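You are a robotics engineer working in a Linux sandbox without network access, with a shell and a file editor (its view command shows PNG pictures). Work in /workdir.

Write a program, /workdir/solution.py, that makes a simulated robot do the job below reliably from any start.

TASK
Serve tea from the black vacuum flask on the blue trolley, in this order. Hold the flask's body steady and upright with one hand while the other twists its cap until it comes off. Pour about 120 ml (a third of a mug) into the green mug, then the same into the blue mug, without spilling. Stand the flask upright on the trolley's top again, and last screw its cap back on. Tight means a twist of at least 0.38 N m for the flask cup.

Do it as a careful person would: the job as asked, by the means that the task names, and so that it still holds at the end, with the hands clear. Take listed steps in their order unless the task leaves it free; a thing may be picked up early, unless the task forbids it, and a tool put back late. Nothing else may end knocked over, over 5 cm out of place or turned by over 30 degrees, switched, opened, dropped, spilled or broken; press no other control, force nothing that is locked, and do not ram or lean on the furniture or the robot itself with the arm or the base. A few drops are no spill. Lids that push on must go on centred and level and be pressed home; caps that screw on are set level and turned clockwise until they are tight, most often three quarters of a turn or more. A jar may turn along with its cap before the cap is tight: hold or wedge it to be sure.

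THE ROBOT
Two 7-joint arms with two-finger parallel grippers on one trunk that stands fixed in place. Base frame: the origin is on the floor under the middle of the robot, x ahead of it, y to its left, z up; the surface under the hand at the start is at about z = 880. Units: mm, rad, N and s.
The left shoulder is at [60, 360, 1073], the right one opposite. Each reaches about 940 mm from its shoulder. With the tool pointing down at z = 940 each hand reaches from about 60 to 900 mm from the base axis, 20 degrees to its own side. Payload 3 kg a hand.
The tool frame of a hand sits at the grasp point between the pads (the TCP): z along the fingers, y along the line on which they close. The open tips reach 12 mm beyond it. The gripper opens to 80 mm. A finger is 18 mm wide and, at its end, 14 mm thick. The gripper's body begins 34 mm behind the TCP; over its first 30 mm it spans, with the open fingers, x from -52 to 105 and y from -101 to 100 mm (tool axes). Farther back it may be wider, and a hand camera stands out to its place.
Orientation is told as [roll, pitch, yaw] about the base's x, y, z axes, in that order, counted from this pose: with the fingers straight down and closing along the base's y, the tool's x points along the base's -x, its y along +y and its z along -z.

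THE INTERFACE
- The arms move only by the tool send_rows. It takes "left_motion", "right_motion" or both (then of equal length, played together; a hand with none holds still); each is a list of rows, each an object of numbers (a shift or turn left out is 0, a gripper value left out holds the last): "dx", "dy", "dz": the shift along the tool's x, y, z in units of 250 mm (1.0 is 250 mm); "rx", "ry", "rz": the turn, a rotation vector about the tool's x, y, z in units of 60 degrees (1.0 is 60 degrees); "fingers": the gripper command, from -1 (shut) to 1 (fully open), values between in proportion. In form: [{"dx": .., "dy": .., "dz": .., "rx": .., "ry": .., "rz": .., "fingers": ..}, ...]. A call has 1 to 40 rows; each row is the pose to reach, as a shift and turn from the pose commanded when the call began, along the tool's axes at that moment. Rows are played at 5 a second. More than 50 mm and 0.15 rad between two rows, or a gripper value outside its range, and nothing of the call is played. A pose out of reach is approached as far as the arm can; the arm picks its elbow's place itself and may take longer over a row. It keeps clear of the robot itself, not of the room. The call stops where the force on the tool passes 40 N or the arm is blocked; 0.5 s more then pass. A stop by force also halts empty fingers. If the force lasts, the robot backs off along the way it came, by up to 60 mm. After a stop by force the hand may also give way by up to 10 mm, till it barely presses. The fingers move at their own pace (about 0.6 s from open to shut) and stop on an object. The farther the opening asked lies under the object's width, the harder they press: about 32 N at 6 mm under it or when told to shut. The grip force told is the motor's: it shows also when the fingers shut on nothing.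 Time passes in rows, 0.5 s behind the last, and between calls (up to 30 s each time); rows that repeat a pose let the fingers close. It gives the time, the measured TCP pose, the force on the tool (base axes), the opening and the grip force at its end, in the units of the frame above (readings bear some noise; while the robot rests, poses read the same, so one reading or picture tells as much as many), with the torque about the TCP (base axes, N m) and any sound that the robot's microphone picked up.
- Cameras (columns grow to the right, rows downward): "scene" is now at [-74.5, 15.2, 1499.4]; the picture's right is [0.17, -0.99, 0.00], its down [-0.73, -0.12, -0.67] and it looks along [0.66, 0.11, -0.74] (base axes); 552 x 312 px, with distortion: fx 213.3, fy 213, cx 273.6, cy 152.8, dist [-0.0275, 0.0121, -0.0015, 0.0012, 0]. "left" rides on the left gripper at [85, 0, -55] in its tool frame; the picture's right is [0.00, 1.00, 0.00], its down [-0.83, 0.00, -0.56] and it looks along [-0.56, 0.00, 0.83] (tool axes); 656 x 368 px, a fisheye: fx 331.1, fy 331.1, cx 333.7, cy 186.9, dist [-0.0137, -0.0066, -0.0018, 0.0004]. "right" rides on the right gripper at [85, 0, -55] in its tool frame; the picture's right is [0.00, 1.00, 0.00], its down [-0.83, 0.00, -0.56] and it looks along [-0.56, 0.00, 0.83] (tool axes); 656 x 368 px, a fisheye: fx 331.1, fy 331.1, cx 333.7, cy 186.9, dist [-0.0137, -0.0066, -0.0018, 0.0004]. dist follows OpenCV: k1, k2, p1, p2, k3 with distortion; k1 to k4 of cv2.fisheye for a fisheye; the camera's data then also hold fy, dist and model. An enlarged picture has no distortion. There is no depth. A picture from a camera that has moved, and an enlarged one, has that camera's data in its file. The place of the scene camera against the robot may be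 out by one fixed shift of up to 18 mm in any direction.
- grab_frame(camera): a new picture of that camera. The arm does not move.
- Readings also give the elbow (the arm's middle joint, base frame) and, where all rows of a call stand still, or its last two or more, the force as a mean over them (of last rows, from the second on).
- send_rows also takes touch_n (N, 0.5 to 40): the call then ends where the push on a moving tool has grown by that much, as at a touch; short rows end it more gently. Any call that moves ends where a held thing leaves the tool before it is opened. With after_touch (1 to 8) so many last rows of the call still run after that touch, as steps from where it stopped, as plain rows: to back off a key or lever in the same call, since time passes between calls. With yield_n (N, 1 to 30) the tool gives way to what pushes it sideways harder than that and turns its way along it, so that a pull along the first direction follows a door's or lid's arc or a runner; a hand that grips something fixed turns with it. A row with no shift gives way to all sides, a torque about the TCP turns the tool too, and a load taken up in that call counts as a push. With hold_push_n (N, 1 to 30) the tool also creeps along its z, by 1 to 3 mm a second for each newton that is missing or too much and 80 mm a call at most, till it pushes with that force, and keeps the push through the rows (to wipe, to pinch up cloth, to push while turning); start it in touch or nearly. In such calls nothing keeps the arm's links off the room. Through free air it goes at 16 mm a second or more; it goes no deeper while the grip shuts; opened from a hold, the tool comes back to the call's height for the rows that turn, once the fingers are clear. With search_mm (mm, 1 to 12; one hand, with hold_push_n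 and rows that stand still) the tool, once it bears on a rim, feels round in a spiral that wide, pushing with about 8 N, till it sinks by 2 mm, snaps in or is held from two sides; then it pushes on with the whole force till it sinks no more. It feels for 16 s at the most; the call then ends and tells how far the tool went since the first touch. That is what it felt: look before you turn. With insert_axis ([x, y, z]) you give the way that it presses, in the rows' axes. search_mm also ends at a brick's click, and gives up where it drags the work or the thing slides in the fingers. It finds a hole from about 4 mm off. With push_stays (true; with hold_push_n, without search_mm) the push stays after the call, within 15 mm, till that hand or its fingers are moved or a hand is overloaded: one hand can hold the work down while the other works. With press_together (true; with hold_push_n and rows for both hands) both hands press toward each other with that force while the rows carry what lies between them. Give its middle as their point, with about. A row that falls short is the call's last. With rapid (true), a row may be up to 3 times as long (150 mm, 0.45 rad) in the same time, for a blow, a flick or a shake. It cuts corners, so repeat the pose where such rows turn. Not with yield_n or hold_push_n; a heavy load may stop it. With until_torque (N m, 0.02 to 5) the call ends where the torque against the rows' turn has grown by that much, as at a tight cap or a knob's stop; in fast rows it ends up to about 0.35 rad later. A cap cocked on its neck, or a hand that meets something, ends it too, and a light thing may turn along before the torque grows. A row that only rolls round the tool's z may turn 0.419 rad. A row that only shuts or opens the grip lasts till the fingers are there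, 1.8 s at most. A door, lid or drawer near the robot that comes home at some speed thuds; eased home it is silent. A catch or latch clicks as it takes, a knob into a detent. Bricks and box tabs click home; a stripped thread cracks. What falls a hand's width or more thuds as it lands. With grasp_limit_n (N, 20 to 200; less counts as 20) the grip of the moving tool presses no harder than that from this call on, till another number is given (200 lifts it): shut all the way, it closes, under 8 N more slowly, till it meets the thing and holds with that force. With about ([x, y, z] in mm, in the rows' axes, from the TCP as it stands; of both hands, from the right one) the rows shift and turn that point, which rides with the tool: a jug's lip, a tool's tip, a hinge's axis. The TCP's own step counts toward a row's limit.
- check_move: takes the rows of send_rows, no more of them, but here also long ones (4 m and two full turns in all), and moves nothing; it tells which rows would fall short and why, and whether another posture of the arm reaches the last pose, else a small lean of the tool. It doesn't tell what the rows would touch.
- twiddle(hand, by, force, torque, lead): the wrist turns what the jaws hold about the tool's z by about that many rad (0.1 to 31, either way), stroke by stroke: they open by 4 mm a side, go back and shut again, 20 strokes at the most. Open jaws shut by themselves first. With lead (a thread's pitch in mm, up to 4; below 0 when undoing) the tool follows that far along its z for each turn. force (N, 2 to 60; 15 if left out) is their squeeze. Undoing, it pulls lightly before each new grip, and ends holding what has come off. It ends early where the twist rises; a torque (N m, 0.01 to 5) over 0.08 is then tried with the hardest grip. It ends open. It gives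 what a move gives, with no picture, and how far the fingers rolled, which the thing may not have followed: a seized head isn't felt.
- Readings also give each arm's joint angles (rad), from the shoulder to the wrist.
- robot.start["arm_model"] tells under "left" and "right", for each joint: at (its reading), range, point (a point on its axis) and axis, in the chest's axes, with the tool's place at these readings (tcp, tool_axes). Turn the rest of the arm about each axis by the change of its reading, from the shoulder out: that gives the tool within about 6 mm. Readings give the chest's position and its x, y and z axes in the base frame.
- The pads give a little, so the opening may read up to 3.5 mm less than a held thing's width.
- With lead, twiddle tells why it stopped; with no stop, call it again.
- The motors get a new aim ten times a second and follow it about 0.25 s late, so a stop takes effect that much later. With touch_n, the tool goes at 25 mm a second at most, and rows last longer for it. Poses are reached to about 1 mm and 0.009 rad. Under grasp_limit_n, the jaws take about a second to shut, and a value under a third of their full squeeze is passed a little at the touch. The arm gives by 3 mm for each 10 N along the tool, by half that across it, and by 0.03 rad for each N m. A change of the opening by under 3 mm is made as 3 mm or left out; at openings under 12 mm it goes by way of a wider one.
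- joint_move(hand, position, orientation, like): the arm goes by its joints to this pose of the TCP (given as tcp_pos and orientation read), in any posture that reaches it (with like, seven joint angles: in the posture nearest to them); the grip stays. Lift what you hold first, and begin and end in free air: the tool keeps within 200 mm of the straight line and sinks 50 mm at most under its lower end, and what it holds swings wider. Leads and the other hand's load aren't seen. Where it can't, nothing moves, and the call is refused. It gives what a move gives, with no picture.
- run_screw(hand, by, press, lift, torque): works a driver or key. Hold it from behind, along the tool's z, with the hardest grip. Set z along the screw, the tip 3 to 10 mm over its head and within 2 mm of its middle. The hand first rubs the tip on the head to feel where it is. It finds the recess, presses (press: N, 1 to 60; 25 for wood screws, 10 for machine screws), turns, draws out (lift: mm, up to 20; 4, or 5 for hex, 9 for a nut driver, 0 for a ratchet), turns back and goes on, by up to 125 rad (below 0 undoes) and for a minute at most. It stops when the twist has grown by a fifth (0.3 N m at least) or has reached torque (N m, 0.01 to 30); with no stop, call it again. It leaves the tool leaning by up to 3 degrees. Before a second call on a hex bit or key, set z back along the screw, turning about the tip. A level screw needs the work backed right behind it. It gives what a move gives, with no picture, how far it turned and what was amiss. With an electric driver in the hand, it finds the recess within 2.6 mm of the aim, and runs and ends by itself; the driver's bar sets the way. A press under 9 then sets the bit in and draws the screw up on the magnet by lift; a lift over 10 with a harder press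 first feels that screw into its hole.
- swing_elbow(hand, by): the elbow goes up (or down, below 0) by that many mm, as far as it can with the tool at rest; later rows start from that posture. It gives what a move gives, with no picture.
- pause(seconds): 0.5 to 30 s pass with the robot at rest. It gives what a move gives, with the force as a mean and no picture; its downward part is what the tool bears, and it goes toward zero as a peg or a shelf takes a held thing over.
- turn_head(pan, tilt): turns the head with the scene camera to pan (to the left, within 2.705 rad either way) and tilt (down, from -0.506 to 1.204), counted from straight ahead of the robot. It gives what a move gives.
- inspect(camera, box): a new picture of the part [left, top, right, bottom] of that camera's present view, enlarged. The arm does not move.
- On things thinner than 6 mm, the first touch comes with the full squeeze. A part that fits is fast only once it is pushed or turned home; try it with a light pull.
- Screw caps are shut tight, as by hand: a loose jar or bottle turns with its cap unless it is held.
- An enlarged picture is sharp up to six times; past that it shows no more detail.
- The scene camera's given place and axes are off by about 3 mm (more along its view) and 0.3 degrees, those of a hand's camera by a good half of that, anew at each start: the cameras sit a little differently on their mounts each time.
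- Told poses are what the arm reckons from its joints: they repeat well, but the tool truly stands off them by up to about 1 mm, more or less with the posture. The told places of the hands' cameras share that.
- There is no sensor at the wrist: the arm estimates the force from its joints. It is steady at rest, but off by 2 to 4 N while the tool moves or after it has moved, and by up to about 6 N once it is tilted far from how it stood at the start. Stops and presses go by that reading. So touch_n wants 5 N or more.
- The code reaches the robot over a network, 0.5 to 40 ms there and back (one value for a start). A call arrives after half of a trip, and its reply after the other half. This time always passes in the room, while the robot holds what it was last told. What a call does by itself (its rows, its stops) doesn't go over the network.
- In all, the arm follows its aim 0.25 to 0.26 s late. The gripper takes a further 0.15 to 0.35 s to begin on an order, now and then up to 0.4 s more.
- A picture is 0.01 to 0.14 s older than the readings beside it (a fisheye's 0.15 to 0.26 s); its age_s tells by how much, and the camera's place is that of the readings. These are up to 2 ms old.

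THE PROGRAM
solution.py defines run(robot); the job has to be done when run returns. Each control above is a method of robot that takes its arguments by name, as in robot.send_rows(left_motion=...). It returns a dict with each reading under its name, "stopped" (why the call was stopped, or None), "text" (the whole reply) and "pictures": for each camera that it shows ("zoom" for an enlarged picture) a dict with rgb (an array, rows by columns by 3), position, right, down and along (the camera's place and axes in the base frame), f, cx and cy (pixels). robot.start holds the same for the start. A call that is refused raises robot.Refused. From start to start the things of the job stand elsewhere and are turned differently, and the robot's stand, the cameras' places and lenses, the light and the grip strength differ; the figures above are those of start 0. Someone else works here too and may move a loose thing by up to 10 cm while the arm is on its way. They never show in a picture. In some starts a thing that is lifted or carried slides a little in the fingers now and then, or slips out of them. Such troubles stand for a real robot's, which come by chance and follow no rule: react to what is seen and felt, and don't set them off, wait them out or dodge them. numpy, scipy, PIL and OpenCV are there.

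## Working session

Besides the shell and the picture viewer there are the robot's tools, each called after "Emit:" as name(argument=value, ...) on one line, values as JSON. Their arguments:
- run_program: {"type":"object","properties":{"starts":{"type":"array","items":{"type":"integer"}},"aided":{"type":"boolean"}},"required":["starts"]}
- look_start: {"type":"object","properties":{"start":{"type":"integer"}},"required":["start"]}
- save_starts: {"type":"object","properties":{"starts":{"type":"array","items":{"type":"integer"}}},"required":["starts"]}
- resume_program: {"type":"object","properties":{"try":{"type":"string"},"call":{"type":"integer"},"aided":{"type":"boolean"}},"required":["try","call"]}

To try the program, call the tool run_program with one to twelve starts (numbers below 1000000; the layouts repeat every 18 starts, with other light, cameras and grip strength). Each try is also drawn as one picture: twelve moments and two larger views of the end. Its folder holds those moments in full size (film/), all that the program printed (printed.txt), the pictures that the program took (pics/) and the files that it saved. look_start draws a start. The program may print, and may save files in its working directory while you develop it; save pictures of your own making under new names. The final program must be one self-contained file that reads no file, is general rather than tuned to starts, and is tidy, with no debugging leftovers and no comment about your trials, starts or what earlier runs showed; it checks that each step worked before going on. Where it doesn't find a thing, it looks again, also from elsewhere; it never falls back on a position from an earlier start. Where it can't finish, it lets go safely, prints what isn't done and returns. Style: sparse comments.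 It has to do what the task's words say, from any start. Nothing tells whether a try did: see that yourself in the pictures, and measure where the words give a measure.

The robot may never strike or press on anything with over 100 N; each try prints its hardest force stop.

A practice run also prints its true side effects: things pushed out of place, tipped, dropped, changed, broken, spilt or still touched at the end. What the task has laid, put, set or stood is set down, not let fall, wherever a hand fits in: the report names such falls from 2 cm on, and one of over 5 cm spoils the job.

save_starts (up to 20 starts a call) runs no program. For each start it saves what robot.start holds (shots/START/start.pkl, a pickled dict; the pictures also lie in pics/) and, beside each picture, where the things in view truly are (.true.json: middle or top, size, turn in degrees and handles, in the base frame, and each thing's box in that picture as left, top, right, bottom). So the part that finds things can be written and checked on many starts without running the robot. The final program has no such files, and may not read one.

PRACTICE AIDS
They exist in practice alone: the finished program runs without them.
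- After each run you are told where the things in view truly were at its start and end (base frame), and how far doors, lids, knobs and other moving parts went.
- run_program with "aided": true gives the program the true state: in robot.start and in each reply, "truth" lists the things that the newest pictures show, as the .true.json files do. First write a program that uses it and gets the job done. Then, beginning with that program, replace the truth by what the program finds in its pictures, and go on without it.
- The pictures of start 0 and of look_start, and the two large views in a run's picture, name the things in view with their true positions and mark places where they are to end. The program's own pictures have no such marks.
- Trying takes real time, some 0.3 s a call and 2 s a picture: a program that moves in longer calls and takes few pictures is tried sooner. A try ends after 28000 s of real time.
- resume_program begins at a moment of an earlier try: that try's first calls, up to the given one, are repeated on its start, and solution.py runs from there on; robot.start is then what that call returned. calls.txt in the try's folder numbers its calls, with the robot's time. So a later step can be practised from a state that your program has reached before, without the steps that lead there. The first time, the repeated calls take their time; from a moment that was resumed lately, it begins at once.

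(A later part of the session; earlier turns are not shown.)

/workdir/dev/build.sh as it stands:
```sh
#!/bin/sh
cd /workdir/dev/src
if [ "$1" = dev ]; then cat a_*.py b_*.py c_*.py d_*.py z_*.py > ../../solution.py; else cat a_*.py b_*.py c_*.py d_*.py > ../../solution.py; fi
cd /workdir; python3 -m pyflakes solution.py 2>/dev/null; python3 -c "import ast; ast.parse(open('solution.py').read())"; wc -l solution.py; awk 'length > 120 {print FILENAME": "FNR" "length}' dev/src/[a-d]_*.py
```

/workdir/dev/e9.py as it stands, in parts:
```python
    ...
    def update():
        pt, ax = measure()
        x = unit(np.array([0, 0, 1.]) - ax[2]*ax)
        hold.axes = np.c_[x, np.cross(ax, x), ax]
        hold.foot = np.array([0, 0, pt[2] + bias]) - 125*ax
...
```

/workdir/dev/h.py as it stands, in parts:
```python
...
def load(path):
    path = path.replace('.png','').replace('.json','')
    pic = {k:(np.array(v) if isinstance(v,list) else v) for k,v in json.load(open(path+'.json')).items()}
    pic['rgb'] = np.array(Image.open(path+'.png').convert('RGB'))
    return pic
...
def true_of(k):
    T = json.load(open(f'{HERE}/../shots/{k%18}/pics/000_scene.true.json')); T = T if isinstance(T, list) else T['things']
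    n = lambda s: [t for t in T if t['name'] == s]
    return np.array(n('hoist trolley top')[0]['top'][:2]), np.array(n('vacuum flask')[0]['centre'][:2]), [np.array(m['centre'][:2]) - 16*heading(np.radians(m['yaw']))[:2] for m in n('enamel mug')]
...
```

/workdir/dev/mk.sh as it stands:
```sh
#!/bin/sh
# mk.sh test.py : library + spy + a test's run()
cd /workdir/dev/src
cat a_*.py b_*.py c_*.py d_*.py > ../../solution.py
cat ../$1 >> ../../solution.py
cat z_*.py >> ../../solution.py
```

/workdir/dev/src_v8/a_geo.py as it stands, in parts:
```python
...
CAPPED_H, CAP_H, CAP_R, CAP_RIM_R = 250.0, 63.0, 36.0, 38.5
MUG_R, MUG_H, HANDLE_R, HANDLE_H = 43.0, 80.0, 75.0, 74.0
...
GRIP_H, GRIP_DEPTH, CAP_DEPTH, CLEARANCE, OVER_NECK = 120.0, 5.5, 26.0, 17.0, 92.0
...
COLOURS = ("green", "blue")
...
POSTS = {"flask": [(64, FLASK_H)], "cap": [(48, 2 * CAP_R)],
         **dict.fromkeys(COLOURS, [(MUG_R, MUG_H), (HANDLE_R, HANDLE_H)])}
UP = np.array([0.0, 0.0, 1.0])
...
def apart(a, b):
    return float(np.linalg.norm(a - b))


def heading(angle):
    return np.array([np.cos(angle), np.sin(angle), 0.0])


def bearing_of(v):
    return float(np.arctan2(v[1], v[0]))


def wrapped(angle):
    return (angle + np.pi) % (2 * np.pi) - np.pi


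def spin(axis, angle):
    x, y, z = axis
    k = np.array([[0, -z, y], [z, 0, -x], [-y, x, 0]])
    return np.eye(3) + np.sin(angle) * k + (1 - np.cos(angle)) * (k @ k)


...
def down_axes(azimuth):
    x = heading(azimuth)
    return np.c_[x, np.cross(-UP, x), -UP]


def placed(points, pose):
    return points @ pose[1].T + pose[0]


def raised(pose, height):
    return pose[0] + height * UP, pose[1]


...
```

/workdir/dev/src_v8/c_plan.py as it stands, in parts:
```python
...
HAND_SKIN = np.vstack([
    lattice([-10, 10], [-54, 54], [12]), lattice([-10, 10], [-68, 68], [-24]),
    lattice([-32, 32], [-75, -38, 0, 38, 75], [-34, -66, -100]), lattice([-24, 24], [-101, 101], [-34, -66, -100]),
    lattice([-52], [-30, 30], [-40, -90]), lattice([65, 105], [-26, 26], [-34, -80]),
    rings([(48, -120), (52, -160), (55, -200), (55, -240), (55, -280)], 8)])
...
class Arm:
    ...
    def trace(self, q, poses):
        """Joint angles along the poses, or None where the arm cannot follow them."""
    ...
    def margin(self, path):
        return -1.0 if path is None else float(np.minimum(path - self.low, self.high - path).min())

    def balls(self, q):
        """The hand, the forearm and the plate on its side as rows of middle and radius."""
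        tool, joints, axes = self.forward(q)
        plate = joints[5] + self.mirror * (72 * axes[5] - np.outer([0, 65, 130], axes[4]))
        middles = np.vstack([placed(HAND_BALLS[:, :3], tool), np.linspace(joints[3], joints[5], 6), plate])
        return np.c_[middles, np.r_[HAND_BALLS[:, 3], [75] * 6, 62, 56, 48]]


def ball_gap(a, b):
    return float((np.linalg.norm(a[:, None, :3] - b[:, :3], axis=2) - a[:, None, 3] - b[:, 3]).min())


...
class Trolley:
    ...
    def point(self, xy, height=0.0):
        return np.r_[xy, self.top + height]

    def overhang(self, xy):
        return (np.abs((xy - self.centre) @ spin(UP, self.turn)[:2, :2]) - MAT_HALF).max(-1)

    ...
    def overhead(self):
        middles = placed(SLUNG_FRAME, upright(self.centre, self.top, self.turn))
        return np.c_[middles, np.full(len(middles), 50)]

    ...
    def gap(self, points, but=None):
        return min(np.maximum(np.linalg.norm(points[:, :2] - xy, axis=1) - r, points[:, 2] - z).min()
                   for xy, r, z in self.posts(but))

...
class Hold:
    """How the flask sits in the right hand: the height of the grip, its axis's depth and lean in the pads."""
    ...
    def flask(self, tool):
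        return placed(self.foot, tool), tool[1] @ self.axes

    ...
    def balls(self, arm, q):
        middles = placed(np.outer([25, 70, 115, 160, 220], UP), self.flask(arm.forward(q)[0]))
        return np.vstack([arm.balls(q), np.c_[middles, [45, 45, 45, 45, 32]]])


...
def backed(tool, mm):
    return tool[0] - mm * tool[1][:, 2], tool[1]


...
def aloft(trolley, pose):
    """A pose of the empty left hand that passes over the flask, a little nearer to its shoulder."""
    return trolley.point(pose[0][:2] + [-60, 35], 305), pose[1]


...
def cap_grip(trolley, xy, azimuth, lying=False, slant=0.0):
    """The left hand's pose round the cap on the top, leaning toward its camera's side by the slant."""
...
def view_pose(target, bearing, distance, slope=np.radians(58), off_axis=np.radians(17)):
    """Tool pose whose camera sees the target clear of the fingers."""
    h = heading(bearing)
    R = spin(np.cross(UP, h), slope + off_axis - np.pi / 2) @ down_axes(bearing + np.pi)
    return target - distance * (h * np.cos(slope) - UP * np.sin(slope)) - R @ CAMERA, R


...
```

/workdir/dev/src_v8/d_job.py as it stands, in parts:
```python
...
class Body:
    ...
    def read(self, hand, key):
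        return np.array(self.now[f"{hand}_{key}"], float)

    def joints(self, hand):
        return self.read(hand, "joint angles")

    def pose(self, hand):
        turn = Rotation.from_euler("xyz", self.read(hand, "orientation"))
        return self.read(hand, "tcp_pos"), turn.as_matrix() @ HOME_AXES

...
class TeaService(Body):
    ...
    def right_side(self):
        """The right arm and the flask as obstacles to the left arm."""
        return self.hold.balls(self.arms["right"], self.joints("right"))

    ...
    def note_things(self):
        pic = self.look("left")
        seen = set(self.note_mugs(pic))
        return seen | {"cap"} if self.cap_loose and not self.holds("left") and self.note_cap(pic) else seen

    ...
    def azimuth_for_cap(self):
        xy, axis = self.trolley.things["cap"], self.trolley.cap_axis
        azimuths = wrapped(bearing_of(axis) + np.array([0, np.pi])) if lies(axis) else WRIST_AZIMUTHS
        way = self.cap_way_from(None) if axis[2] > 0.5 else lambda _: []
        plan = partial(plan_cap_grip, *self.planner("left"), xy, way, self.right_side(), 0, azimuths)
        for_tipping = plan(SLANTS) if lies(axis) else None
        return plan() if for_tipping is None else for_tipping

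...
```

```bash
cd /workdir; for f in p4 p5 e12 e21 t80; do echo "#### $f"; cat dev/$f.py; done; sh dev/build.sh dev
```

```text
#### p4
from ed import *
between('c_plan.py', 'def plan_cap_place(', '        if leaves_room(trolley, xy, obstacles) and', '''def plan_cap_place(arm, q, trolley, near, way, obstacles, shunned=None, slants=()):
    """A place and an azimuth for the cap near a point: clear of the edges, the mugs and the shunned ones; or None."""
    places = trolley.places(near, 20, 50)
    distances = np.linalg.norm(places - near, axis=1)
    line = np.linspace(near + (places - near) * 130 / np.maximum(distances, 130)[:, None], places, 10)
    off_mugs = KDTree([trolley.things[colour] for colour in COLOURS]).query(line)[0].min(0)
    costs = distances / 2 + 2 * np.maximum(0, 120 + trolley.overhang(line).max(0)) + 4 * np.maximum(0, 120 - off_mugs)
    if shunned is not None:
        costs += 8 * np.maximum(0, 70 - KDTree(shunned[:, :2]).query(places)[0])
    order = np.argsort(costs)
    for xy in places[order[off_mugs[order] > 70]]:
''')
sub('c_plan.py', 'def plan_pour(arm, q, trolley, hold, here, mug):\n    """The lowest pour that the arm follows with ease, and its joint angles over the tilt; or None."""',
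 'def plan_pour(arm, q, trolley, hold, here, mug, in_view):\n    """The lowest pour that the arm follows with ease and that can be watched, and its joint angles; or None."""')
sub('c_plan.py', '''            if cost < lowest:
                lowest, best = cost, (pour, path[-len(tilting) - 1:])''', '''            path = path[-len(tilting) - 1:]
            if cost < lowest and in_view(pour, path):
                lowest, best = cost, (pour, path)''')
between('c_plan.py', 'def swept_in_serving(', 'def aloft(', '''def swept_in_serving(arm, q, trolley, hold, stand, in_view):
    """Points that the flask and the right hand will pass low over the top."""
    poses = [stand]
    for colour in COLOURS:
        plan = plan_pour(arm, q, trolley, hold, poses[-1], trolley.things[colour], in_view)
        if plan:
            pour, q = plan[0], plan[1][0]
            poses += flask_way(trolley, hold, poses[-1], pour.at(0)) + pour.between(LAST_TILT, 0, 8)
    poses += flask_way(trolley, hold, poses[-1], stand)
    points = np.vstack([hold.skin(f) for f in poses])
    return points[points[:, 2] < trolley.top + CAP_H + CLEARANCE]


''')
sub('c_plan.py', '''        self.bearing, self.hand_side = bearing, hand_side
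''', '''        self.mug, self.bearing, self.hand_side = mug, bearing, hand_side
''')
sub('c_plan.py', 'self.centre, self.turn, self.top, self.things = centre, turn, ROUGH_TOP, {}', 'self.centre, self.turn, self.top = centre, turn, ROUGH_TOP\n        self.things, self.cap_axis = {}, UP')
sub('c_plan.py', '''class Trolley:''', '''def sight_gap(eye, points, balls):
    """How far the lines from the eye to the points pass from the balls."""
    rays = points - eye
    along = np.clip((balls[:, :3] - eye) @ rays.T / (rays * rays).sum(1), 0, 1)
    return (np.linalg.norm(eye + along[..., None] * rays - balls[:, None, :3], axis=2) - balls[:, 3:]).min(0)


class Trolley:''')

between('d_job.py', '    def right_side(self', '    def park_left(', '''    def right_side(self):
        """The right arm and the flask as obstacles to the left arm."""
        return self.hold.balls(self.arms["right"], self.joints("right"))

    def planner(self, hand):
        return self.arms[hand], self.joints(hand), self.trolley

    def cap_way_from(self, start):
        return partial(cap_way, self.trolley, self.flask()[0][:2], start)

    def cap_in_reach(self, xy, _=None):
        seat, arm = cap_pose(self.trolley, xy), self.arms["left"]
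        return arm.margin(arm.trace(self.joints("left"), [raised(seat, 100), raised(seat, 50), seat])) > 0.3

    def suits_flask(self, xy, obstacles):
        """Whether the left hand can work the cap, and fetch it, with the flask stood at a place."""
        cap, way = self.trolley.things.get("cap"), partial(cap_way, self.trolley, xy, None)
        return self.cap_in_reach(xy) and (cap is None or leaves_room(self.trolley, cap, obstacles)
                                          and plan_cap_grip(*self.planner("left"), cap, way, obstacles, 4) is not None)

''')
between('c_plan.py', 'def cap_in_reach(', 'def plan_stand(', '')
between('d_job.py', '    def aim_left(', '    # Finding things', '''    def left_view(self, xy, distances, obstacles, dislike, tried):
        """A view of a place on the top for the left camera, if possible from a side not tried yet; or None."""
        def cost(bearing, eye):
            return dislike(bearing, eye) + 3 * sum(abs(bearing - b) < 0.5 for b in tried)
        return plan_view(*self.planner("left"), self.pose("left"), xy, distances, obstacles, cost)

    def look_from(self, view, tried):
        if view:
            tried.append(view[0])
            self.play("left", steps(self.pose("left"), view[1], 40, 0.12))
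        return self.look("left")

    def look_round(self, xy, tried):
        """A picture of a place on the top, past the right arm."""
        target, obstacles = self.trolley.point(xy, 60)[None], self.right_side()

        def hidden(_, eye):
            return max(0.0, 45 - sight_gap(eye, target, obstacles)[0]) / 20
        return self.look_from(self.left_view(xy, [450, 510], obstacles, hidden, tried), tried)

    def view_of_pour(self, pour, path, tried=()):
        def off_side(bearing, _):
            aside = abs(wrapped(bearing - pour.bearing - np.pi))
            return 0.6 * abs(aside - 0.7) + 2 * (aside > 1.8)
        obstacles = np.vstack([self.hold.balls(self.arms["right"], q) for q in path[6:]])
        return self.left_view(pour.mug, [360, 420, 480], obstacles, off_side, tried)

''')
sub('c_plan.py', '''def plan_view(arm, q, here, target, distances, obstacles, dislike):
    """The bearing and pose from which the left camera best sees a target, clear of the obstacles; or None."""
    highest, best = -np.inf, None
''', '''def plan_view(arm, q, trolley, here, xy, distances, obstacles, dislike):
    """The bearing and pose from which the left camera best sees a place, clear of the obstacles; or None."""
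    highest, best, obstacles = -np.inf, None, np.vstack([obstacles, trolley.overhead()])
''')
sub('c_plan.py', 'pose = view_pose(target, bearing, distance)', 'pose = view_pose(trolley.point(xy, 60), bearing, distance)')
between('d_job.py', '    def note_cap(self, pic):', '    def note_things(', '''    def note_cap(self, pic):
        """Looks closely at the likeliest places for the cap; True where it is seen."""
        trolley = self.trolley
        places = trolley.places(trolley.centre, 5, 10)
        for colour in COLOURS:
            places = places[np.linalg.norm(places - trolley.things[colour], axis=1) > MUG_R + CAP_R - 10]
        middles = np.c_[places, np.full(len(places), trolley.top + CAP_R)]
        places = places[sight_gap(pic["position"], middles, self.right_side()) > -10]
        for guess in cap_guesses(pic, places, trolley.top):
            seen = cap_in(self.zoom("left", box_round(pic, guess, 90)), guess, trolley.top)
            if seen:
                trolley.things["cap"], trolley.cap_axis = seen[0][:2], seen[1]
                return True
        return False

''')
sub('d_job.py', '''    def find_flask(self, by_hand''', '''    def find_cap(self):
        """Looks for the cap from the lookout, then from elsewhere; True where it is seen."""
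        self.park_left()
        seen, tried = "cap" in self.note_things(), []
        for near in (self.last_seen("cap"), self.trolley.centre) * 2:
            if not seen:
                seen = self.note_cap(self.look_round(near, tried))
                self.park_left()
        return seen

    def find_flask(self, by_hand''')
between('d_job.py', '    def way_to_stand(', '    def put_down(', '''    def way_to_stand(self, near, *tests):
        """A place for the flask that passes the first of the tests that any place passes, and the way there."""
        self.check_hold()
        for suits in tests:
            spot = plan_stand(*self.planner("right"), self.hold, self.flask(), near, suits)
            if spot:
                return spot, flask_way(self.trolley, self.hold, self.flask(), raised(spot, CLEARANCE))
        raise Unfinished("there is no free place for the flask")

''')
sub('d_job.py', 'lambda _: True)', 'lambda *_: True)')
sub('d_job.py', 'self.way_to_stand(self.home, self.suits_flask)', 'self.way_to_stand(self.home, self.suits_flask, self.cap_in_reach)')
between('d_job.py', '    def carry_cap(', '    def lift_cap(', '''    def carry_cap(self, way):
        """Moves the cap along a way; False where it has slipped out."""
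        self.play("left", through([self.pose("left"), *way], 20, 0.12))
        if self.holds("left") and not close(self.pose("left"), way[-1], 10, 0.1):
            raise Unfinished("the left hand was held up")
        return self.holds("left")

''')
sub('d_job.py', 'if not self.suits_flask(self.home):', 'if not self.cap_in_reach(self.home):')
sub('d_job.py', '''        if place:
            self.set_cap_down(place)
        self.park_left()
''', '''        if place and self.holds("left"):
            self.lower_cap(place, None)
        if not self.holds("left"):
            self.leave_top()
            self.find_cap()
        self.park_left()
''')
between('d_job.py', '    def place_for_cap(', '    def seat_cap(', '''    def place_for_cap(self):
        swept = swept_in_serving(*self.planner("right"), self.hold, self.flask(), self.view_of_pour)
        place = plan_cap_place(*self.planner("left"), self.flask()[0][:2], self.cap_way_from(None),
                               self.right_side(), swept)
        return place and cap_grip(self.trolley, *place)

    def lower_cap(self, place, start):
        """Carries the cap to a place on the top and opens the fingers; False where it has slipped out on the way."""
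        there = self.carry_cap(self.cap_way_from(start)(place))
        if there:
            self.feel("left", raised(place, -6), 6)
            self.trolley.things["cap"] = place[0][:2]
        self.grip("left", False)
        return there

    def leave_top(self):
        """Opens the left hand and lifts it over the flask's height."""
        if self.read("left", "opening") < 78:
            self.grip("left", False)
        p, R = self.pose("left")
        if self.trolley and p[2] < self.trolley.top + 280:
            self.go("left", (np.r_[p[:2], max(p[2] + 45, self.trolley.top + 150)], R), mm=12, within=40)
            self.go("left", aloft(self.trolley, (p, R)), within=40)

    def pick_cap(self, azimuth):
        """Looks at the cap from above and grips it; returns the grip, or None where the cap is not as it was seen."""
        trolley = self.trolley
        xy, axis = trolley.things["cap"], trolley.cap_axis
        grip = cap_grip(trolley, xy, azimuth, lies(axis))
        self.go("left", aloft(trolley, grip))
        self.go("left", raised(grip, 115), mm=30)
        if (not self.note_cap(self.look("left")) or apart(trolley.things["cap"], xy) > 12
                or (axis @ trolley.cap_axis) < (0.95 if not lies(axis) else -1) or abs(axis @ trolley.cap_axis) < 0.95):
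            return None
        if lies(axis):
            azimuth = bearing_of(trolley.cap_axis * (trolley.cap_axis @ heading(azimuth)))
        grip = cap_grip(trolley, trolley.things["cap"], azimuth, lies(axis))
        self.go("left", raised(grip, 48), mm=20, within=1.5)
        if self.feel("left", grip, 10):
            return None
        self.grip("left", True)
        return grip if self.lift_cap(grip, CLEARANCE) else None

    def tip_cap(self, start, xy, azimuth):
        """Gives the held cap a quarter turn: it is set down, taken aslant, leant past its balance and let go."""
        axis = self.trolley.cap_axis
        slants = SLANTS if axis @ start[1][:, 0] > 0 else SLANTS[::-1]
        rest, take, leave = (cap_grip(self.trolley, xy, azimuth, lies(axis), slant) for slant in (0, *slants))
        if self.lower_cap(rest, start):
            self.go("left", backed(rest, 12), mm=8)
            self.go("left", backed(take, 12), mm=8, rad=0.08)
            self.feel("left", take, 8)
            self.grip("left", True)
            over = self.trolley.point(xy, 85)
            if self.carry_cap([(over, take[1]), (over, leave[1])]):
                self.feel("left", (over - 35 * UP, leave[1]), 6)
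            self.grip("left", False)
            self.go("left", backed(self.pose("left"), 45), mm=10)
            self.go("left", raised(rest, 115), mm=20)

    def plan_fetch(self):
        """The azimuth at which to grip the cap and, where it has fallen over, a place to tip it at; or None."""
        xy, axis, obstacles = self.trolley.things["cap"], self.trolley.cap_axis, self.right_side()
        azimuths = wrapped(bearing_of(axis) + np.array([0, np.pi])) if lies(axis) else WRIST_AZIMUTHS
        way = self.cap_way_from(None) if axis[2] > 0.5 else lambda _: []
        azimuth = plan_cap_grip(*self.planner("left"), xy, way, obstacles, 0, azimuths)
        if azimuth is None or axis[2] > 0.5:
            return None if azimuth is None else (azimuth, None)
        way = self.cap_way_from(cap_grip(self.trolley, xy, azimuth, lies(axis)))
        place = plan_cap_place(*self.planner("left"), xy, way, obstacles, slants=SLANTS)
        return place and (azimuth, place)

    def fetch_cap(self):
        """Brings the cap from the top to over the flask's neck; one that has fallen over is first set right."""
        for _ in range(10):
            self.leave_top()
            plan = self.find_cap() and self.plan_fetch()
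            if not plan and not self.make_room():
                break
            grip = plan and self.pick_cap(plan[0])
            if grip and plan[1]:
                self.tip_cap(grip, *plan[1])
            elif grip and self.carry_cap(self.cap_way_from(None)(grip)[::-1]):
                return
        raise Unfinished("the cap was not found or could not be gripped")

''')
sub('d_job.py', '''        if not self.carry_cap([raised(seat, 90)]):
            return False
        self.roll(WRIST_ANTICLOCKWISE)
''', '''        if not self.carry_cap([self.over_cap(seat, 80)]):
            return False
        self.roll(WRIST_ANTICLOCKWISE)
''')
sub('d_job.py', '''                self.grip("left", False)
                self.take_cap()
''', '''                self.fetch_cap()
''')
sub('d_job.py', '''            plan = plan_pour(arm, self.joints("right"), self.trolley, self.hold, self.flask(), things[colour])
''', '''            plan = plan_pour(*self.planner("right"), self.hold, self.flask(), things[colour], self.view_of_pour)
''')
sub('d_job.py', 'arm, tried = self.arms["right"], []', 'tried = []')
between('d_job.py', '''
            def off_side(bearing, _):
                aside = abs(wrapped(bearing - pour.bearing - np.pi))
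                return 0.6 * abs(aside - 0.7) + 2 * (aside > 1.8)
            obstacles, amount''', '            self.park_left()\n            self.carry(pour.between(FIRST_TILT, 0', '''            pic, amount = self.look_from(self.view_of_pour(pour, path, tried), tried), None
            if colour in self.note_mugs(pic) and not self.moved_since(things):
                amount = self.pour_portion(pour, pic, self.trolley.things[colour])
''')
between('d_job.py', '    def clear_left(self):', '    def clear_right(', '''    def clear_left(self):
        if self.cap_loose and self.holds("left"):
            place = self.place_for_cap()
            if place is None:
                raise Unfinished("there is no free place for the cap")
            self.go("left", (np.r_[self.pose("left")[0][:2], self.trolley.top + 305], self.pose("left")[1]), mm=15)
            self.lower_cap(place, None)
        self.leave_top()

''')
sub('a_geo.py', 'from itertools import product', 'from functools import partial\nfrom itertools import product')
sub('z_spy.py', "'set_cap_down', 'take_cap',", "'lower_cap', 'fetch_cap', 'find_cap', 'pick_cap', 'tip_cap', 'plan_fetch', 'make_room',")
#### p5
from ed import *
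between('d_job.py', '    def pick_cap(', '    def seat_cap(', '''    def azimuth_for_cap(self):
        xy, axis = self.trolley.things["cap"], self.trolley.cap_axis
        azimuths = wrapped(bearing_of(axis) + np.array([0, np.pi])) if lies(axis) else WRIST_AZIMUTHS
        way = self.cap_way_from(None) if axis[2] > 0.5 else lambda _: []
        return plan_cap_grip(*self.planner("left"), xy, way, self.right_side(), 0, azimuths)

    def pick_cap(self, azimuth, must_see):
        """Looks at the cap from close above and grips it; returns the grip, or None where it is not as it was."""
        trolley = self.trolley
        xy, axis = trolley.things["cap"], trolley.cap_axis
        grip = cap_grip(trolley, xy, azimuth)
        self.go("left", aloft(trolley, grip))
        self.go("left", raised(grip, 115), mm=30)
        if not self.cap_seen_at(self.look("left"), trolley.point(xy, CAP_R)) and must_see:
            return None
        if apart(trolley.things["cap"], xy) > 12 or abs(axis @ trolley.cap_axis) < 0.95:
            return None
        if lies(axis):
            azimuth = bearing_of(trolley.cap_axis * (trolley.cap_axis @ heading(azimuth)))
        grip = cap_grip(trolley, trolley.things["cap"], azimuth, lies(axis))
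        self.go("left", raised(grip, 48), mm=20, within=1.5)
        if self.feel("left", grip, 10):
            return None
        self.grip("left", True)
        return grip if self.holds("left") else None

    def tip_cap(self, grip):
        """Gives the fallen cap a quarter turn: at a free place it is taken aslant, leant over and let go."""
        trolley, axis = self.trolley, self.trolley.cap_axis
        place = plan_cap_place(*self.planner("left"), grip[0][:2], self.cap_way_from(grip), self.right_side(),
                               slants=SLANTS)
        if place is None:
            return False
        slants = SLANTS if axis @ grip[1][:, 0] > 0 else SLANTS[::-1]
        rest, take, leave = (cap_grip(trolley, *place, lies(axis), slant) for slant in (0, *slants))
        if self.lower_cap(rest, grip):
            self.go("left", backed(rest, 12), mm=8)
            self.go("left", backed(take, 12), mm=8, rad=0.08)
            self.feel("left", take, 8)
            self.grip("left", True)
            over = trolley.point(place[0], 85)
            if self.carry_cap([(over, take[1]), (over, leave[1])]):
                self.feel("left", (over - 35 * UP, leave[1]), 6)
            self.grip("left", False)
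            self.go("left", backed(self.pose("left"), 45), mm=10)
            self.go("left", raised(rest, 115), mm=20)
        return True

    def fetch_cap(self):
        """Brings the cap from the top to over the flask's neck; one that has fallen over is first set right."""
        for attempt in range(10):
            azimuth = self.azimuth_for_cap() if self.find_cap() else None
            grip = azimuth is not None and self.pick_cap(azimuth, attempt < 2)
            if grip and self.trolley.cap_axis[2] > 0.5:
                if self.carry_cap(self.cap_way_from(None)(grip)[::-1]):
                    return
            elif (azimuth is None or grip and not self.tip_cap(grip)) and not self.make_room():
                break
        raise Unfinished("the cap was not found or could not be gripped")

''')
sub('d_job.py', '''        for guess in cap_guesses(pic, places, trolley.top):
            seen = cap_in(self.zoom("left", box_round(pic, guess, 90)), guess, trolley.top)
            if seen:
                trolley.things["cap"], trolley.cap_axis = seen[0][:2], seen[1]
                return True
        return False
''', '''        return any(self.cap_seen_at(pic, guess) for guess in cap_guesses(pic, places, trolley.top))
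''')
sub('d_job.py', '''    def note_cap(self, pic):''', '''    def cap_seen_at(self, pic, guess):
        seen = cap_in(self.zoom("left", box_round(pic, guess, 90)), guess, self.trolley.top)
        if seen:
            self.trolley.things["cap"], self.trolley.cap_axis = seen[0][:2], seen[1]
        return seen is not None

    def note_cap(self, pic):''')
sub('d_job.py', '''from elsewhere; True where it is seen."""
        self.park_left()''', '''from elsewhere; True where it is seen."""
        self.leave_top()
        self.park_left()''')
sub('d_job.py', '''        self.in_corner = True
''', '''        self.in_corner = True
        self.leave_top()
        self.park_left()
''')
sub('d_job.py', '''        if not self.holds("left"):
            self.leave_top()
            self.find_cap()
        self.park_left()
''', '''        if self.holds("left"):
            self.park_left()
        else:
            self.find_cap()
''')
sub('z_spy.py', "'plan_fetch',", "'azimuth_for_cap',")
sub('z_spy.py', "_fh = flask_in_hand", """_ci = cap_in; _fc = fit_cap; _fits = []
def fit_cap(*a):
    r = _fc(*a); _fits.append(r[0]); return r
def cap_in(pic, guess, top):
    g = _fits[-1:]; _fits.clear(); r = _ci(pic, guess, top); _say('      guess', guess, np.array(g), 'scores', np.array(_fits[1::2])); _fits.clear(); return r
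_fh = flask_in_hand""")
#### e12


def run(robot):
    mode = int(round(sum(robot.start["left_tcp_pos"]) * 10)) % 4
    print('mode', mode, ['lying', 'mouth up', 'dropped low', 'dropped beside neck'][mode])
    job = TeaService(robot)
    job.open_flask()
    grip = job.pick_cap(True)
    if mode < 2:
        job.tip_cap(grip)
        if mode == 1:
            job.find_cap()
            grip = job.pick_cap(True)
            if grip:
                job.trolley.cap_axis = -job.trolley.cap_axis
                job.tip_cap(grip)
    else:
        way = job.cap_way_from(None)(grip)[::-1]
        high = [k for k, p in enumerate(way) if p[0][2] > job.trolley.top + 200][0]
        job.carry_cap(way[:high - 1] + [raised(way[high - 2], 50)] if mode == 2 else way[:high + 1])
        job.send("left", [{"rx": 0.1, "ry": 0.1}, {"rx": 0.2, "ry": 0.2}])
        job.grip("left", False)
    job.call("pause", seconds=2)
    _say('======== RECOVERY')
    for action in (job.close_flask, job.clear_left, job.clear_right):
        try:
            action()
        except Unfinished as why:
            print(action.__name__, 'Unfinished', why)
#### e21


def run(robot):
    job = TeaService.__new__(TeaService)
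    job.robot, job.now, job.mounts = robot, robot.start, {}
    job.arms = {hand: Arm(robot.start, hand) for hand in ("left", "right")}
    job.hold, job.steepest, job.levels = Hold(), 0.0, []
    job.flask_lifted = job.in_corner = False
    trolley = job.trolley = Trolley(np.array([550.0, -20.0]), 0.0)
    trolley.top = job.pose("right")[0][2] - GRIP_H
    trolley.things = {"green": np.array([369.6, 104.0]), "blue": np.array([693.0, -41.5])}
    job.lookout = view_pose(trolley.point(trolley.centre - [45, 0], 40), -np.pi / 2, 540, 1.08, 0.47)
    job.home, job.cap_loose = job.flask()[0][:2], True
    print(job.bring_cap(job.pose("left"), True))
    print([(t["name"], t.get("centre"), t.get("tilt")) for t in robot.start.get("truth", [])])
    for action in (job.close_flask, job.clear_left, job.clear_right):
        try:
            action()
        except Unfinished as why:
            print(action.__name__, 'Unfinished', why)
#### t80
exec(open('/workdir/dev/h.py').read().replace("os.path.dirname(os.path.abspath(__file__))", "'/workdir/dev'"))
L = log_of('/workdir/runs/035_start3')
st = pickle.load(open('/workdir/shots/3/start.pkl', 'rb'))
arms = {h: Arm(st, h) for h in ('left', 'right')}
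r = [x for x in L if x['n'] == 168][0]
tr = Trolley(np.array([650., 32.]), 0.0); tr.top = 884.5
tr.things = {'blue': np.array([758.5, 80.8]), 'green': np.array([411., 142.4]), 'cap': np.array([572., -5.6])}
hold = Hold(); tool = tool_of(r, 'right'); flask = hold.flask(tool)
obst = hold.balls(arms['right'], np.array(r['right_joint angles']))
q = np.array(r['left_joint angles']); print(q)
for az in (2.36, -0.79):
    grip = cap_grip(tr, tr.things['cap'], az, True)
    t = time.time()
    print(az, 'grip', plan_cap_grip(arms['left'], q, tr, tr.things['cap'], lambda _: [], obst, 0, [az]),
      'grip slants', plan_cap_grip(arms['left'], q, tr, tr.things['cap'], lambda _: [], obst, 0, [az], SLANTS),
      'place', plan_cap_place(arms['left'], q, tr, grip[0][:2], partial(cap_way, tr, flask[0][:2], grip), obst, slants=SLANTS), time.time() - t)
grip = cap_grip(tr, tr.things['cap'], 2.36, True)
way = partial(cap_way, tr, flask[0][:2], grip)
for xy in ([576.8, -6.], [572, -5.6], [592, 14.4], [612, 34]):
  xy = np.array(xy)
  for az in WRIST_AZIMUTHS:
    g = cap_grip(tr, xy, az); leaning = [cap_grip(tr, xy, az, True, s) for s in SLANTS]
    gap = tr.gap(np.vstack([placed(HAND_SKIN, p) for p in (g, *leaning)]), but='cap')
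    path = arms['left'].trace(q, [aloft(tr, g), raised(g, 115), *leaning, g, *way(g)[:5:-2]])
    bg = None if path is None else ball_gap(np.vstack([arms['left'].balls(j) for j in path]), np.vstack([obst, tr.overhead()]))
    print(xy, round(np.degrees(az)), 'gap', round(gap), 'margin', round(arms['left'].margin(path), 2), 'ball', bg and round(bg))
1717 solution.py
```

Emit:
resume_program(try="044_start145", call=411, aided=true)

```text
start 145: the program crashed; ended at 307 s after 0 calls; force stops 0; side effects: none; picture: runs/045_start145/film.png
truly, at the start (base frame, mm): vacuum flask middle [463.0, -77.0, 1002.0], turned 34.0 degrees; enamel mug middle [386.0, 125.0, 923.0], turned -122.0 degrees; enamel mug middle [610.0, 123.0, 923.0], turned -64.0 degrees; hoist trolley top top [600.0, -20.0, 883.0], turned 90.0 degrees; flask cup middle [463.0, -77.0, 1102.0], turned 34.0 degrees
truly, at the end (base frame, mm): vacuum flask middle [393.0, -167.0, 1002.0], turned 38.0 degrees; enamel mug middle [386.0, 125.0, 923.0], turned -122.0 degrees; enamel mug middle [610.0, 123.0, 923.0], turned -65.0 degrees; hoist trolley top top [600.0, -20.0, 883.0], turned 90.0 degrees; flask cup middle [556.0, -10.0, 919.0], turned 56.0 degrees
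Traceback (most recent call last):
  File "solution.py", line 1714, in run
    try: _run(spy)
         ~~~~^^^^^
  File "solution.py", line 1604, in run
    job = TeaService(robot)
  File "solution.py", line 921, in __init__
    super().__init__(robot)
    ~~~~~~~~~~~~~~~~^^^^^^^
  File "solution.py", line 834, in __init__
    self.calibrated(hand, robot.start["pictures"][hand])
                          ~~~~~~~~~~~~~~~~~~~~~~~^^^^^^
KeyError: 'left'
```

```bash
cd /workdir; cp dev/final_v8.py solution.py; cat dev/h.py; ls shots/1 shots/1/pics; cat shots/1/pics/*scene*.true.json | head -50; cat dev/ed.py
```

```text
import pickle, time, glob, json, os, sys
from PIL import Image, ImageDraw
HERE = os.path.dirname(os.path.abspath(__file__))
for f in sorted(glob.glob(HERE + '/src/[a-c]_*.py')): exec(open(f).read())
np.set_printoptions(precision=2, suppress=True, linewidth=220)
def from_rpy(rpy): return Rotation.from_euler("xyz", rpy).as_matrix() @ np.diag([-1., 1, -1])
def load(path):
    path = path.replace('.png','').replace('.json','')
    pic = {k:(np.array(v) if isinstance(v,list) else v) for k,v in json.load(open(path+'.json')).items()}
    pic['rgb'] = np.array(Image.open(path+'.png').convert('RGB'))
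    return pic
def tool_of(r, h): return np.array(r[h + '_tcp_pos']), from_rpy(r[h + '_orientation'])
def log_of(run): return pickle.load(open(run + '/log.pkl', 'rb'))
def true_of(k):
    T = json.load(open(f'{HERE}/../shots/{k%18}/pics/000_scene.true.json')); T = T if isinstance(T, list) else T['things']
    n = lambda s: [t for t in T if t['name'] == s]
    return np.array(n('hoist trolley top')[0]['top'][:2]), np.array(n('vacuum flask')[0]['centre'][:2]), [np.array(m['centre'][:2]) - 16*heading(np.radians(m['yaw']))[:2] for m in n('enamel mug')]
_sh = {}
def shift_of(run, h):
    if (run, h) not in _sh:
        r = log_of(run)[0]; tool = tool_of(r, h); pic = load(f'{run}/pics/000_{h}'); pic['position'] = placed(CAMERA, tool)
        _sh[run, h] = mount_shift(pic, tool, r[h + '_opening'])
    return _sh[run, h]
def hand_pic(run, f, h, L=None):
    """calibrated picture, with the reply whose pose fits it best"""
    L = L or log_of(run); pic = load(f)
    def e(r):
        t = tool_of(r, h); return np.linalg.norm((pic['position'] - t[0]) @ t[1] - CAMERA) + 100*np.linalg.norm(pic['along'] @ t[1] - [-0.5615, 0, 0.8275]) + 100*np.linalg.norm(pic['right'] @ t[1] - [0, 1, 0])
    r = min(L, key=e); tool = tool_of(r, h); pic['position'] = placed(CAMERA + shift_of(run, h), tool)
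    return pic, r, tool
shots/1:
pics
start.pkl

shots/1/pics:
000_left.json
000_left.png
000_left.true.json
000_right.json
000_right.png
000_right.true.json
000_scene.json
000_scene.png
000_scene.true.json
{"time_s": 0.0, "things": [{"name": "vacuum flask", "centre": [463.0, -77.0, 1002.0], "size": [75.0, 75.0, 238.0], "yaw": 34.0, "tilt": 0, "foot_top_z": [883.0, 1121.0], "box": [239, 132, 264, 176]}, {"name": "enamel mug", "centre": [386.0, 125.0, 923.0], "size": [118.0, 86.0, 80.0], "yaw": -122.0, "tilt": 0, "foot_top_z": [883.0, 963.0], "handles": [[356.0, 77.0, 934.0]], "box": [178, 171, 215, 205]}, {"name": "enamel mug", "centre": [610.0, 123.0, 923.0], "size": [118.0, 86.0, 80.0], "yaw": -64.0, "tilt": 0, "foot_top_z": [883.0, 963.0], "handles": [[635.0, 72.0, 934.0]], "box": [181, 132, 212, 160]}, {"name": "hoist trolley top", "top": [600.0, -20.0, 883.0], "size": [420.0, 540.0], "yaw": 90.0}, {"name": "flask cup", "centre": [463.0, -77.0, 1102.0], "size": [73.0, 71.0, 63.0], "yaw": 34.0, "tilt": 0, "foot_top_z": [1070.0, 1133.0], "box": [239, 110, 262, 139]}]}def sub(path, old, new):
    path = '/workdir/dev/src/' + path
    s = open(path).read(); assert s.count(old) == 1, (path, old, s.count(old))
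    open(path, 'w').write(s.replace(old, new))
def between(path, a, b, new):
    path = '/workdir/dev/src/' + path
    s = open(path).read(); assert s.count(a) == 1, (a, s.count(a)); i = s.index(a); j = s.index(b, i + 1)
    open(path, 'w').write(s[:i] + new + s[j:])
```

```bash
cd /workdir; cat > dev/t91.py <<'EOF'
exec(open('/workdir/dev/h.py').read().replace("os.path.dirname(os.path.abspath(__file__))", "'/workdir/dev'"))
rng = np.random.default_rng(0)
def rolled(tr, xy, az, roll):
    R = spin(heading(az), roll)
    return tr.point(xy, CAP_R) + R @ (7 * UP), R @ down_axes(az)
def gap_of(tr, xy, az, roll):
    g = rolled(tr, xy, az, roll)
    pts = np.vstack([placed(HAND_SKIN, backed(g, d)) for d in (0, 25, 50)])
    return min(tr.gap(pts, but='cap'), pts[:, 2].min() - tr.top - 5)
tot = np.zeros(6); n = 0
for k in range(18):
    c, fl, mugs = true_of(k)
    tr = Trolley(c.astype(float), 0.0); tr.top = 883.
    tr.things = dict(zip(COLOURS, mugs))
    T = json.load(open(f'/workdir/shots/{k}/pics/000_scene.true.json'))['things']
    yaws = [np.radians(t['yaw']) for t in T if t['name'] == 'enamel mug']
    handles = np.vstack([np.r_[m, 0] + np.outer([50, 60, 68], heading(y)) for m, y in zip(mugs, yaws)])[:, :2]
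    row = np.zeros(6); m = 0
    while m < 300:
        xy = fl + rng.uniform(-260, 260, 2); az = rng.uniform(-np.pi, np.pi)
        d = apart(xy, fl)
        if d > 260 or d < 76 or tr.overhang(xy) > -15 or min(apart(xy, u) for u in mugs) < 82 or np.linalg.norm(handles - xy, axis=1).min() < 44: continue
        m += 1
        def best(rolls): return max(gap_of(tr, xy, az + a, np.radians(r)) for a in (0, np.pi) for r in rolls)
        a, b, c3 = best([0]) > 0, best([0, 15, -15]) > 0, best([0, 15, -15, 30, -30]) > 0
        POSTS['green'] = POSTS['blue'] = [(MUG_R, MUG_H)]; POSTS['h0'] = POSTS['h1'] = POSTS['h2'] = POSTS['h3'] = [(14, HANDLE_H)]
        tr.things.update({'h0': handles[0], 'h1': handles[2] - 5 * heading(yaws[0])[:2], 'h2': handles[3], 'h3': handles[5] - 5 * heading(yaws[1])[:2]})
        d1, d2, d3 = best([0]) > 0, best([0, 15, -15]) > 0, best([0, 15, -15, 30, -30]) > 0
        POSTS['green'] = POSTS['blue'] = [(MUG_R, MUG_H), (HANDLE_R, HANDLE_H)]
        tr.things = dict(zip(COLOURS, mugs))
        row += [a, b, c3, d1, d2, d3]
    print(k, row / m); tot += row; n += m
print(tot / n)
c, fl, mugs = true_of(1); tr = Trolley(c.astype(float), 0.0); tr.top = 883.; tr.things = dict(zip(COLOURS, mugs))
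for az in (146, -34):
    print(az, [round(gap_of(tr, np.array([556., -10]), np.radians(az), np.radians(r)), 1) for r in (-30, -15, 0, 15, 30)])
EOF
python3 dev/t91.py
```

```text
0 [0.84 0.86 0.86 0.86 0.96 0.96]
1 [0.86 0.88 0.88 0.87 0.94 0.94]
2 [0.67 0.71 0.71 0.7  0.91 0.91]
3 [0.86 0.9  0.9  0.88 1.   1.  ]
4 [0.92 0.94 0.94 0.93 0.98 0.98]
5 [0.91 0.95 0.95 0.92 0.99 0.99]
6 [0.53 0.58 0.58 0.59 0.86 0.86]
7 [0.79 0.83 0.83 0.81 0.94 0.94]
8 [0.73 0.79 0.79 0.78 0.93 0.93]
9 [0.85 0.89 0.89 0.88 0.97 0.97]
10 [0.83 0.86 0.86 0.85 0.97 0.97]
11 [0.77 0.82 0.82 0.8  0.96 0.96]
12 [0.9  0.92 0.92 0.92 1.   1.  ]
13 [0.93 0.95 0.95 0.94 0.98 0.98]
14 [0.73 0.77 0.77 0.77 0.95 0.95]
15 [0.7  0.77 0.77 0.74 0.93 0.93]
16 [0.94 0.95 0.95 0.94 0.99 0.99]
17 [0.8  0.85 0.85 0.82 0.97 0.97]
[0.81 0.85 0.85 0.83 0.96 0.96]
146 [np.float64(-0.3), np.float64(12.2), np.float64(3.0), np.float64(-24.5), np.float64(-31.3)]
-34 [np.float64(-31.3), np.float64(-24.5), np.float64(3.0), np.float64(12.2), np.float64(-0.3)]
```

```bash
cd /workdir; cat > dev/e22.py <<'EOF'


def run(robot):
    job = TeaService.__new__(TeaService)
    job.robot, job.now, job.mounts = robot, robot.start, {}
    job.arms = {hand: Arm(robot.start, hand) for hand in ("left", "right")}
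    job.hold, job.steepest, job.levels = Hold(), 0.0, []
    job.flask_lifted = job.in_corner = False
    trolley = job.trolley = Trolley(np.array([600.0, -19.0]), 0.0)
    trolley.top = job.pose("right")[0][2] - GRIP_H
    job.lookout = view_pose(trolley.point(trolley.centre - [45, 0], 40), -np.pi / 2, 540, 1.08, 0.47)
    job.home, job.cap_loose = job.flask()[0][:2], True
    print(job.note_things(), trolley.things, trolley.cap_axis, trolley.top)
    print(job.joints("left"), job.joints("right"))
    arm, q, xy = job.arms["left"], job.joints("left"), trolley.things["cap"]
    for az in wrapped(bearing_of(trolley.cap_axis) + np.array([0, np.pi])):
        g = cap_grip(trolley, xy, az)
        path = arm.trace(q, [aloft(trolley, g), raised(g, 115), g])
        print(np.degrees(az), 'gap', trolley.gap(placed(HAND_SKIN, g), but="cap"), 'lying gap', trolley.gap(placed(HAND_SKIN, cap_grip(trolley, xy, az, True)), but="cap"), 'margin', arm.margin(path),
              'ball', None if path is None else ball_gap(np.vstack([arm.balls(j) for j in path]), np.vstack([job.right_side(), trolley.overhead()])))
    print(job.azimuth_for_cap())
EOF
sh dev/mk.sh e22.py
```

```text
(no output)
```

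Emit:
resume_program(try="044_start145", call=403, aided=true)

```text
start 145: the program ran to its end; ended at 301 s after 3 calls; force stops 0; side effects: hoist flask is still touched; picture: runs/046_start145/film.png
truly, at the start (base frame, mm): vacuum flask middle [463.0, -77.0, 1002.0], turned 34.0 degrees; enamel mug middle [386.0, 125.0, 923.0], turned -122.0 degrees; enamel mug middle [610.0, 123.0, 923.0], turned -64.0 degrees; hoist trolley top top [600.0, -20.0, 883.0], turned 90.0 degrees; flask cup middle [463.0, -77.0, 1102.0], turned 34.0 degrees
truly, at the end (base frame, mm): vacuum flask middle [393.0, -167.0, 1002.0], turned 38.0 degrees; enamel mug middle [386.0, 125.0, 923.0], turned -122.0 degrees; enamel mug middle [610.0, 123.0, 923.0], turned -65.0 degrees; hoist trolley top top [600.0, -20.0, 883.0], turned 90.0 degrees; flask cup middle [556.0, -10.0, 919.0], turned 56.0 degrees
{'green', 'cap', 'blue'} {'blue': array([603.17, 138.27]), 'green': array([395.3, 138.7]), 'cap': array([557. ,  -9.8])} [ 0.83 -0.55  0.05] 885.0
[ 0.23  0.04  0.19  1.31  0.01  1.78 -1.15] [ 0.02 -0.09 -0.08  2.79  1.52  1.59 -2.69]
-33.43774677078493 gap -3.0 lying gap 3.0 margin 0.5677625223757494 ball 66.12841989220314
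146.56225322921506 gap -3.0 lying gap 3.0 margin 1.0959170429379663 ball 66.11078819281093
None
```

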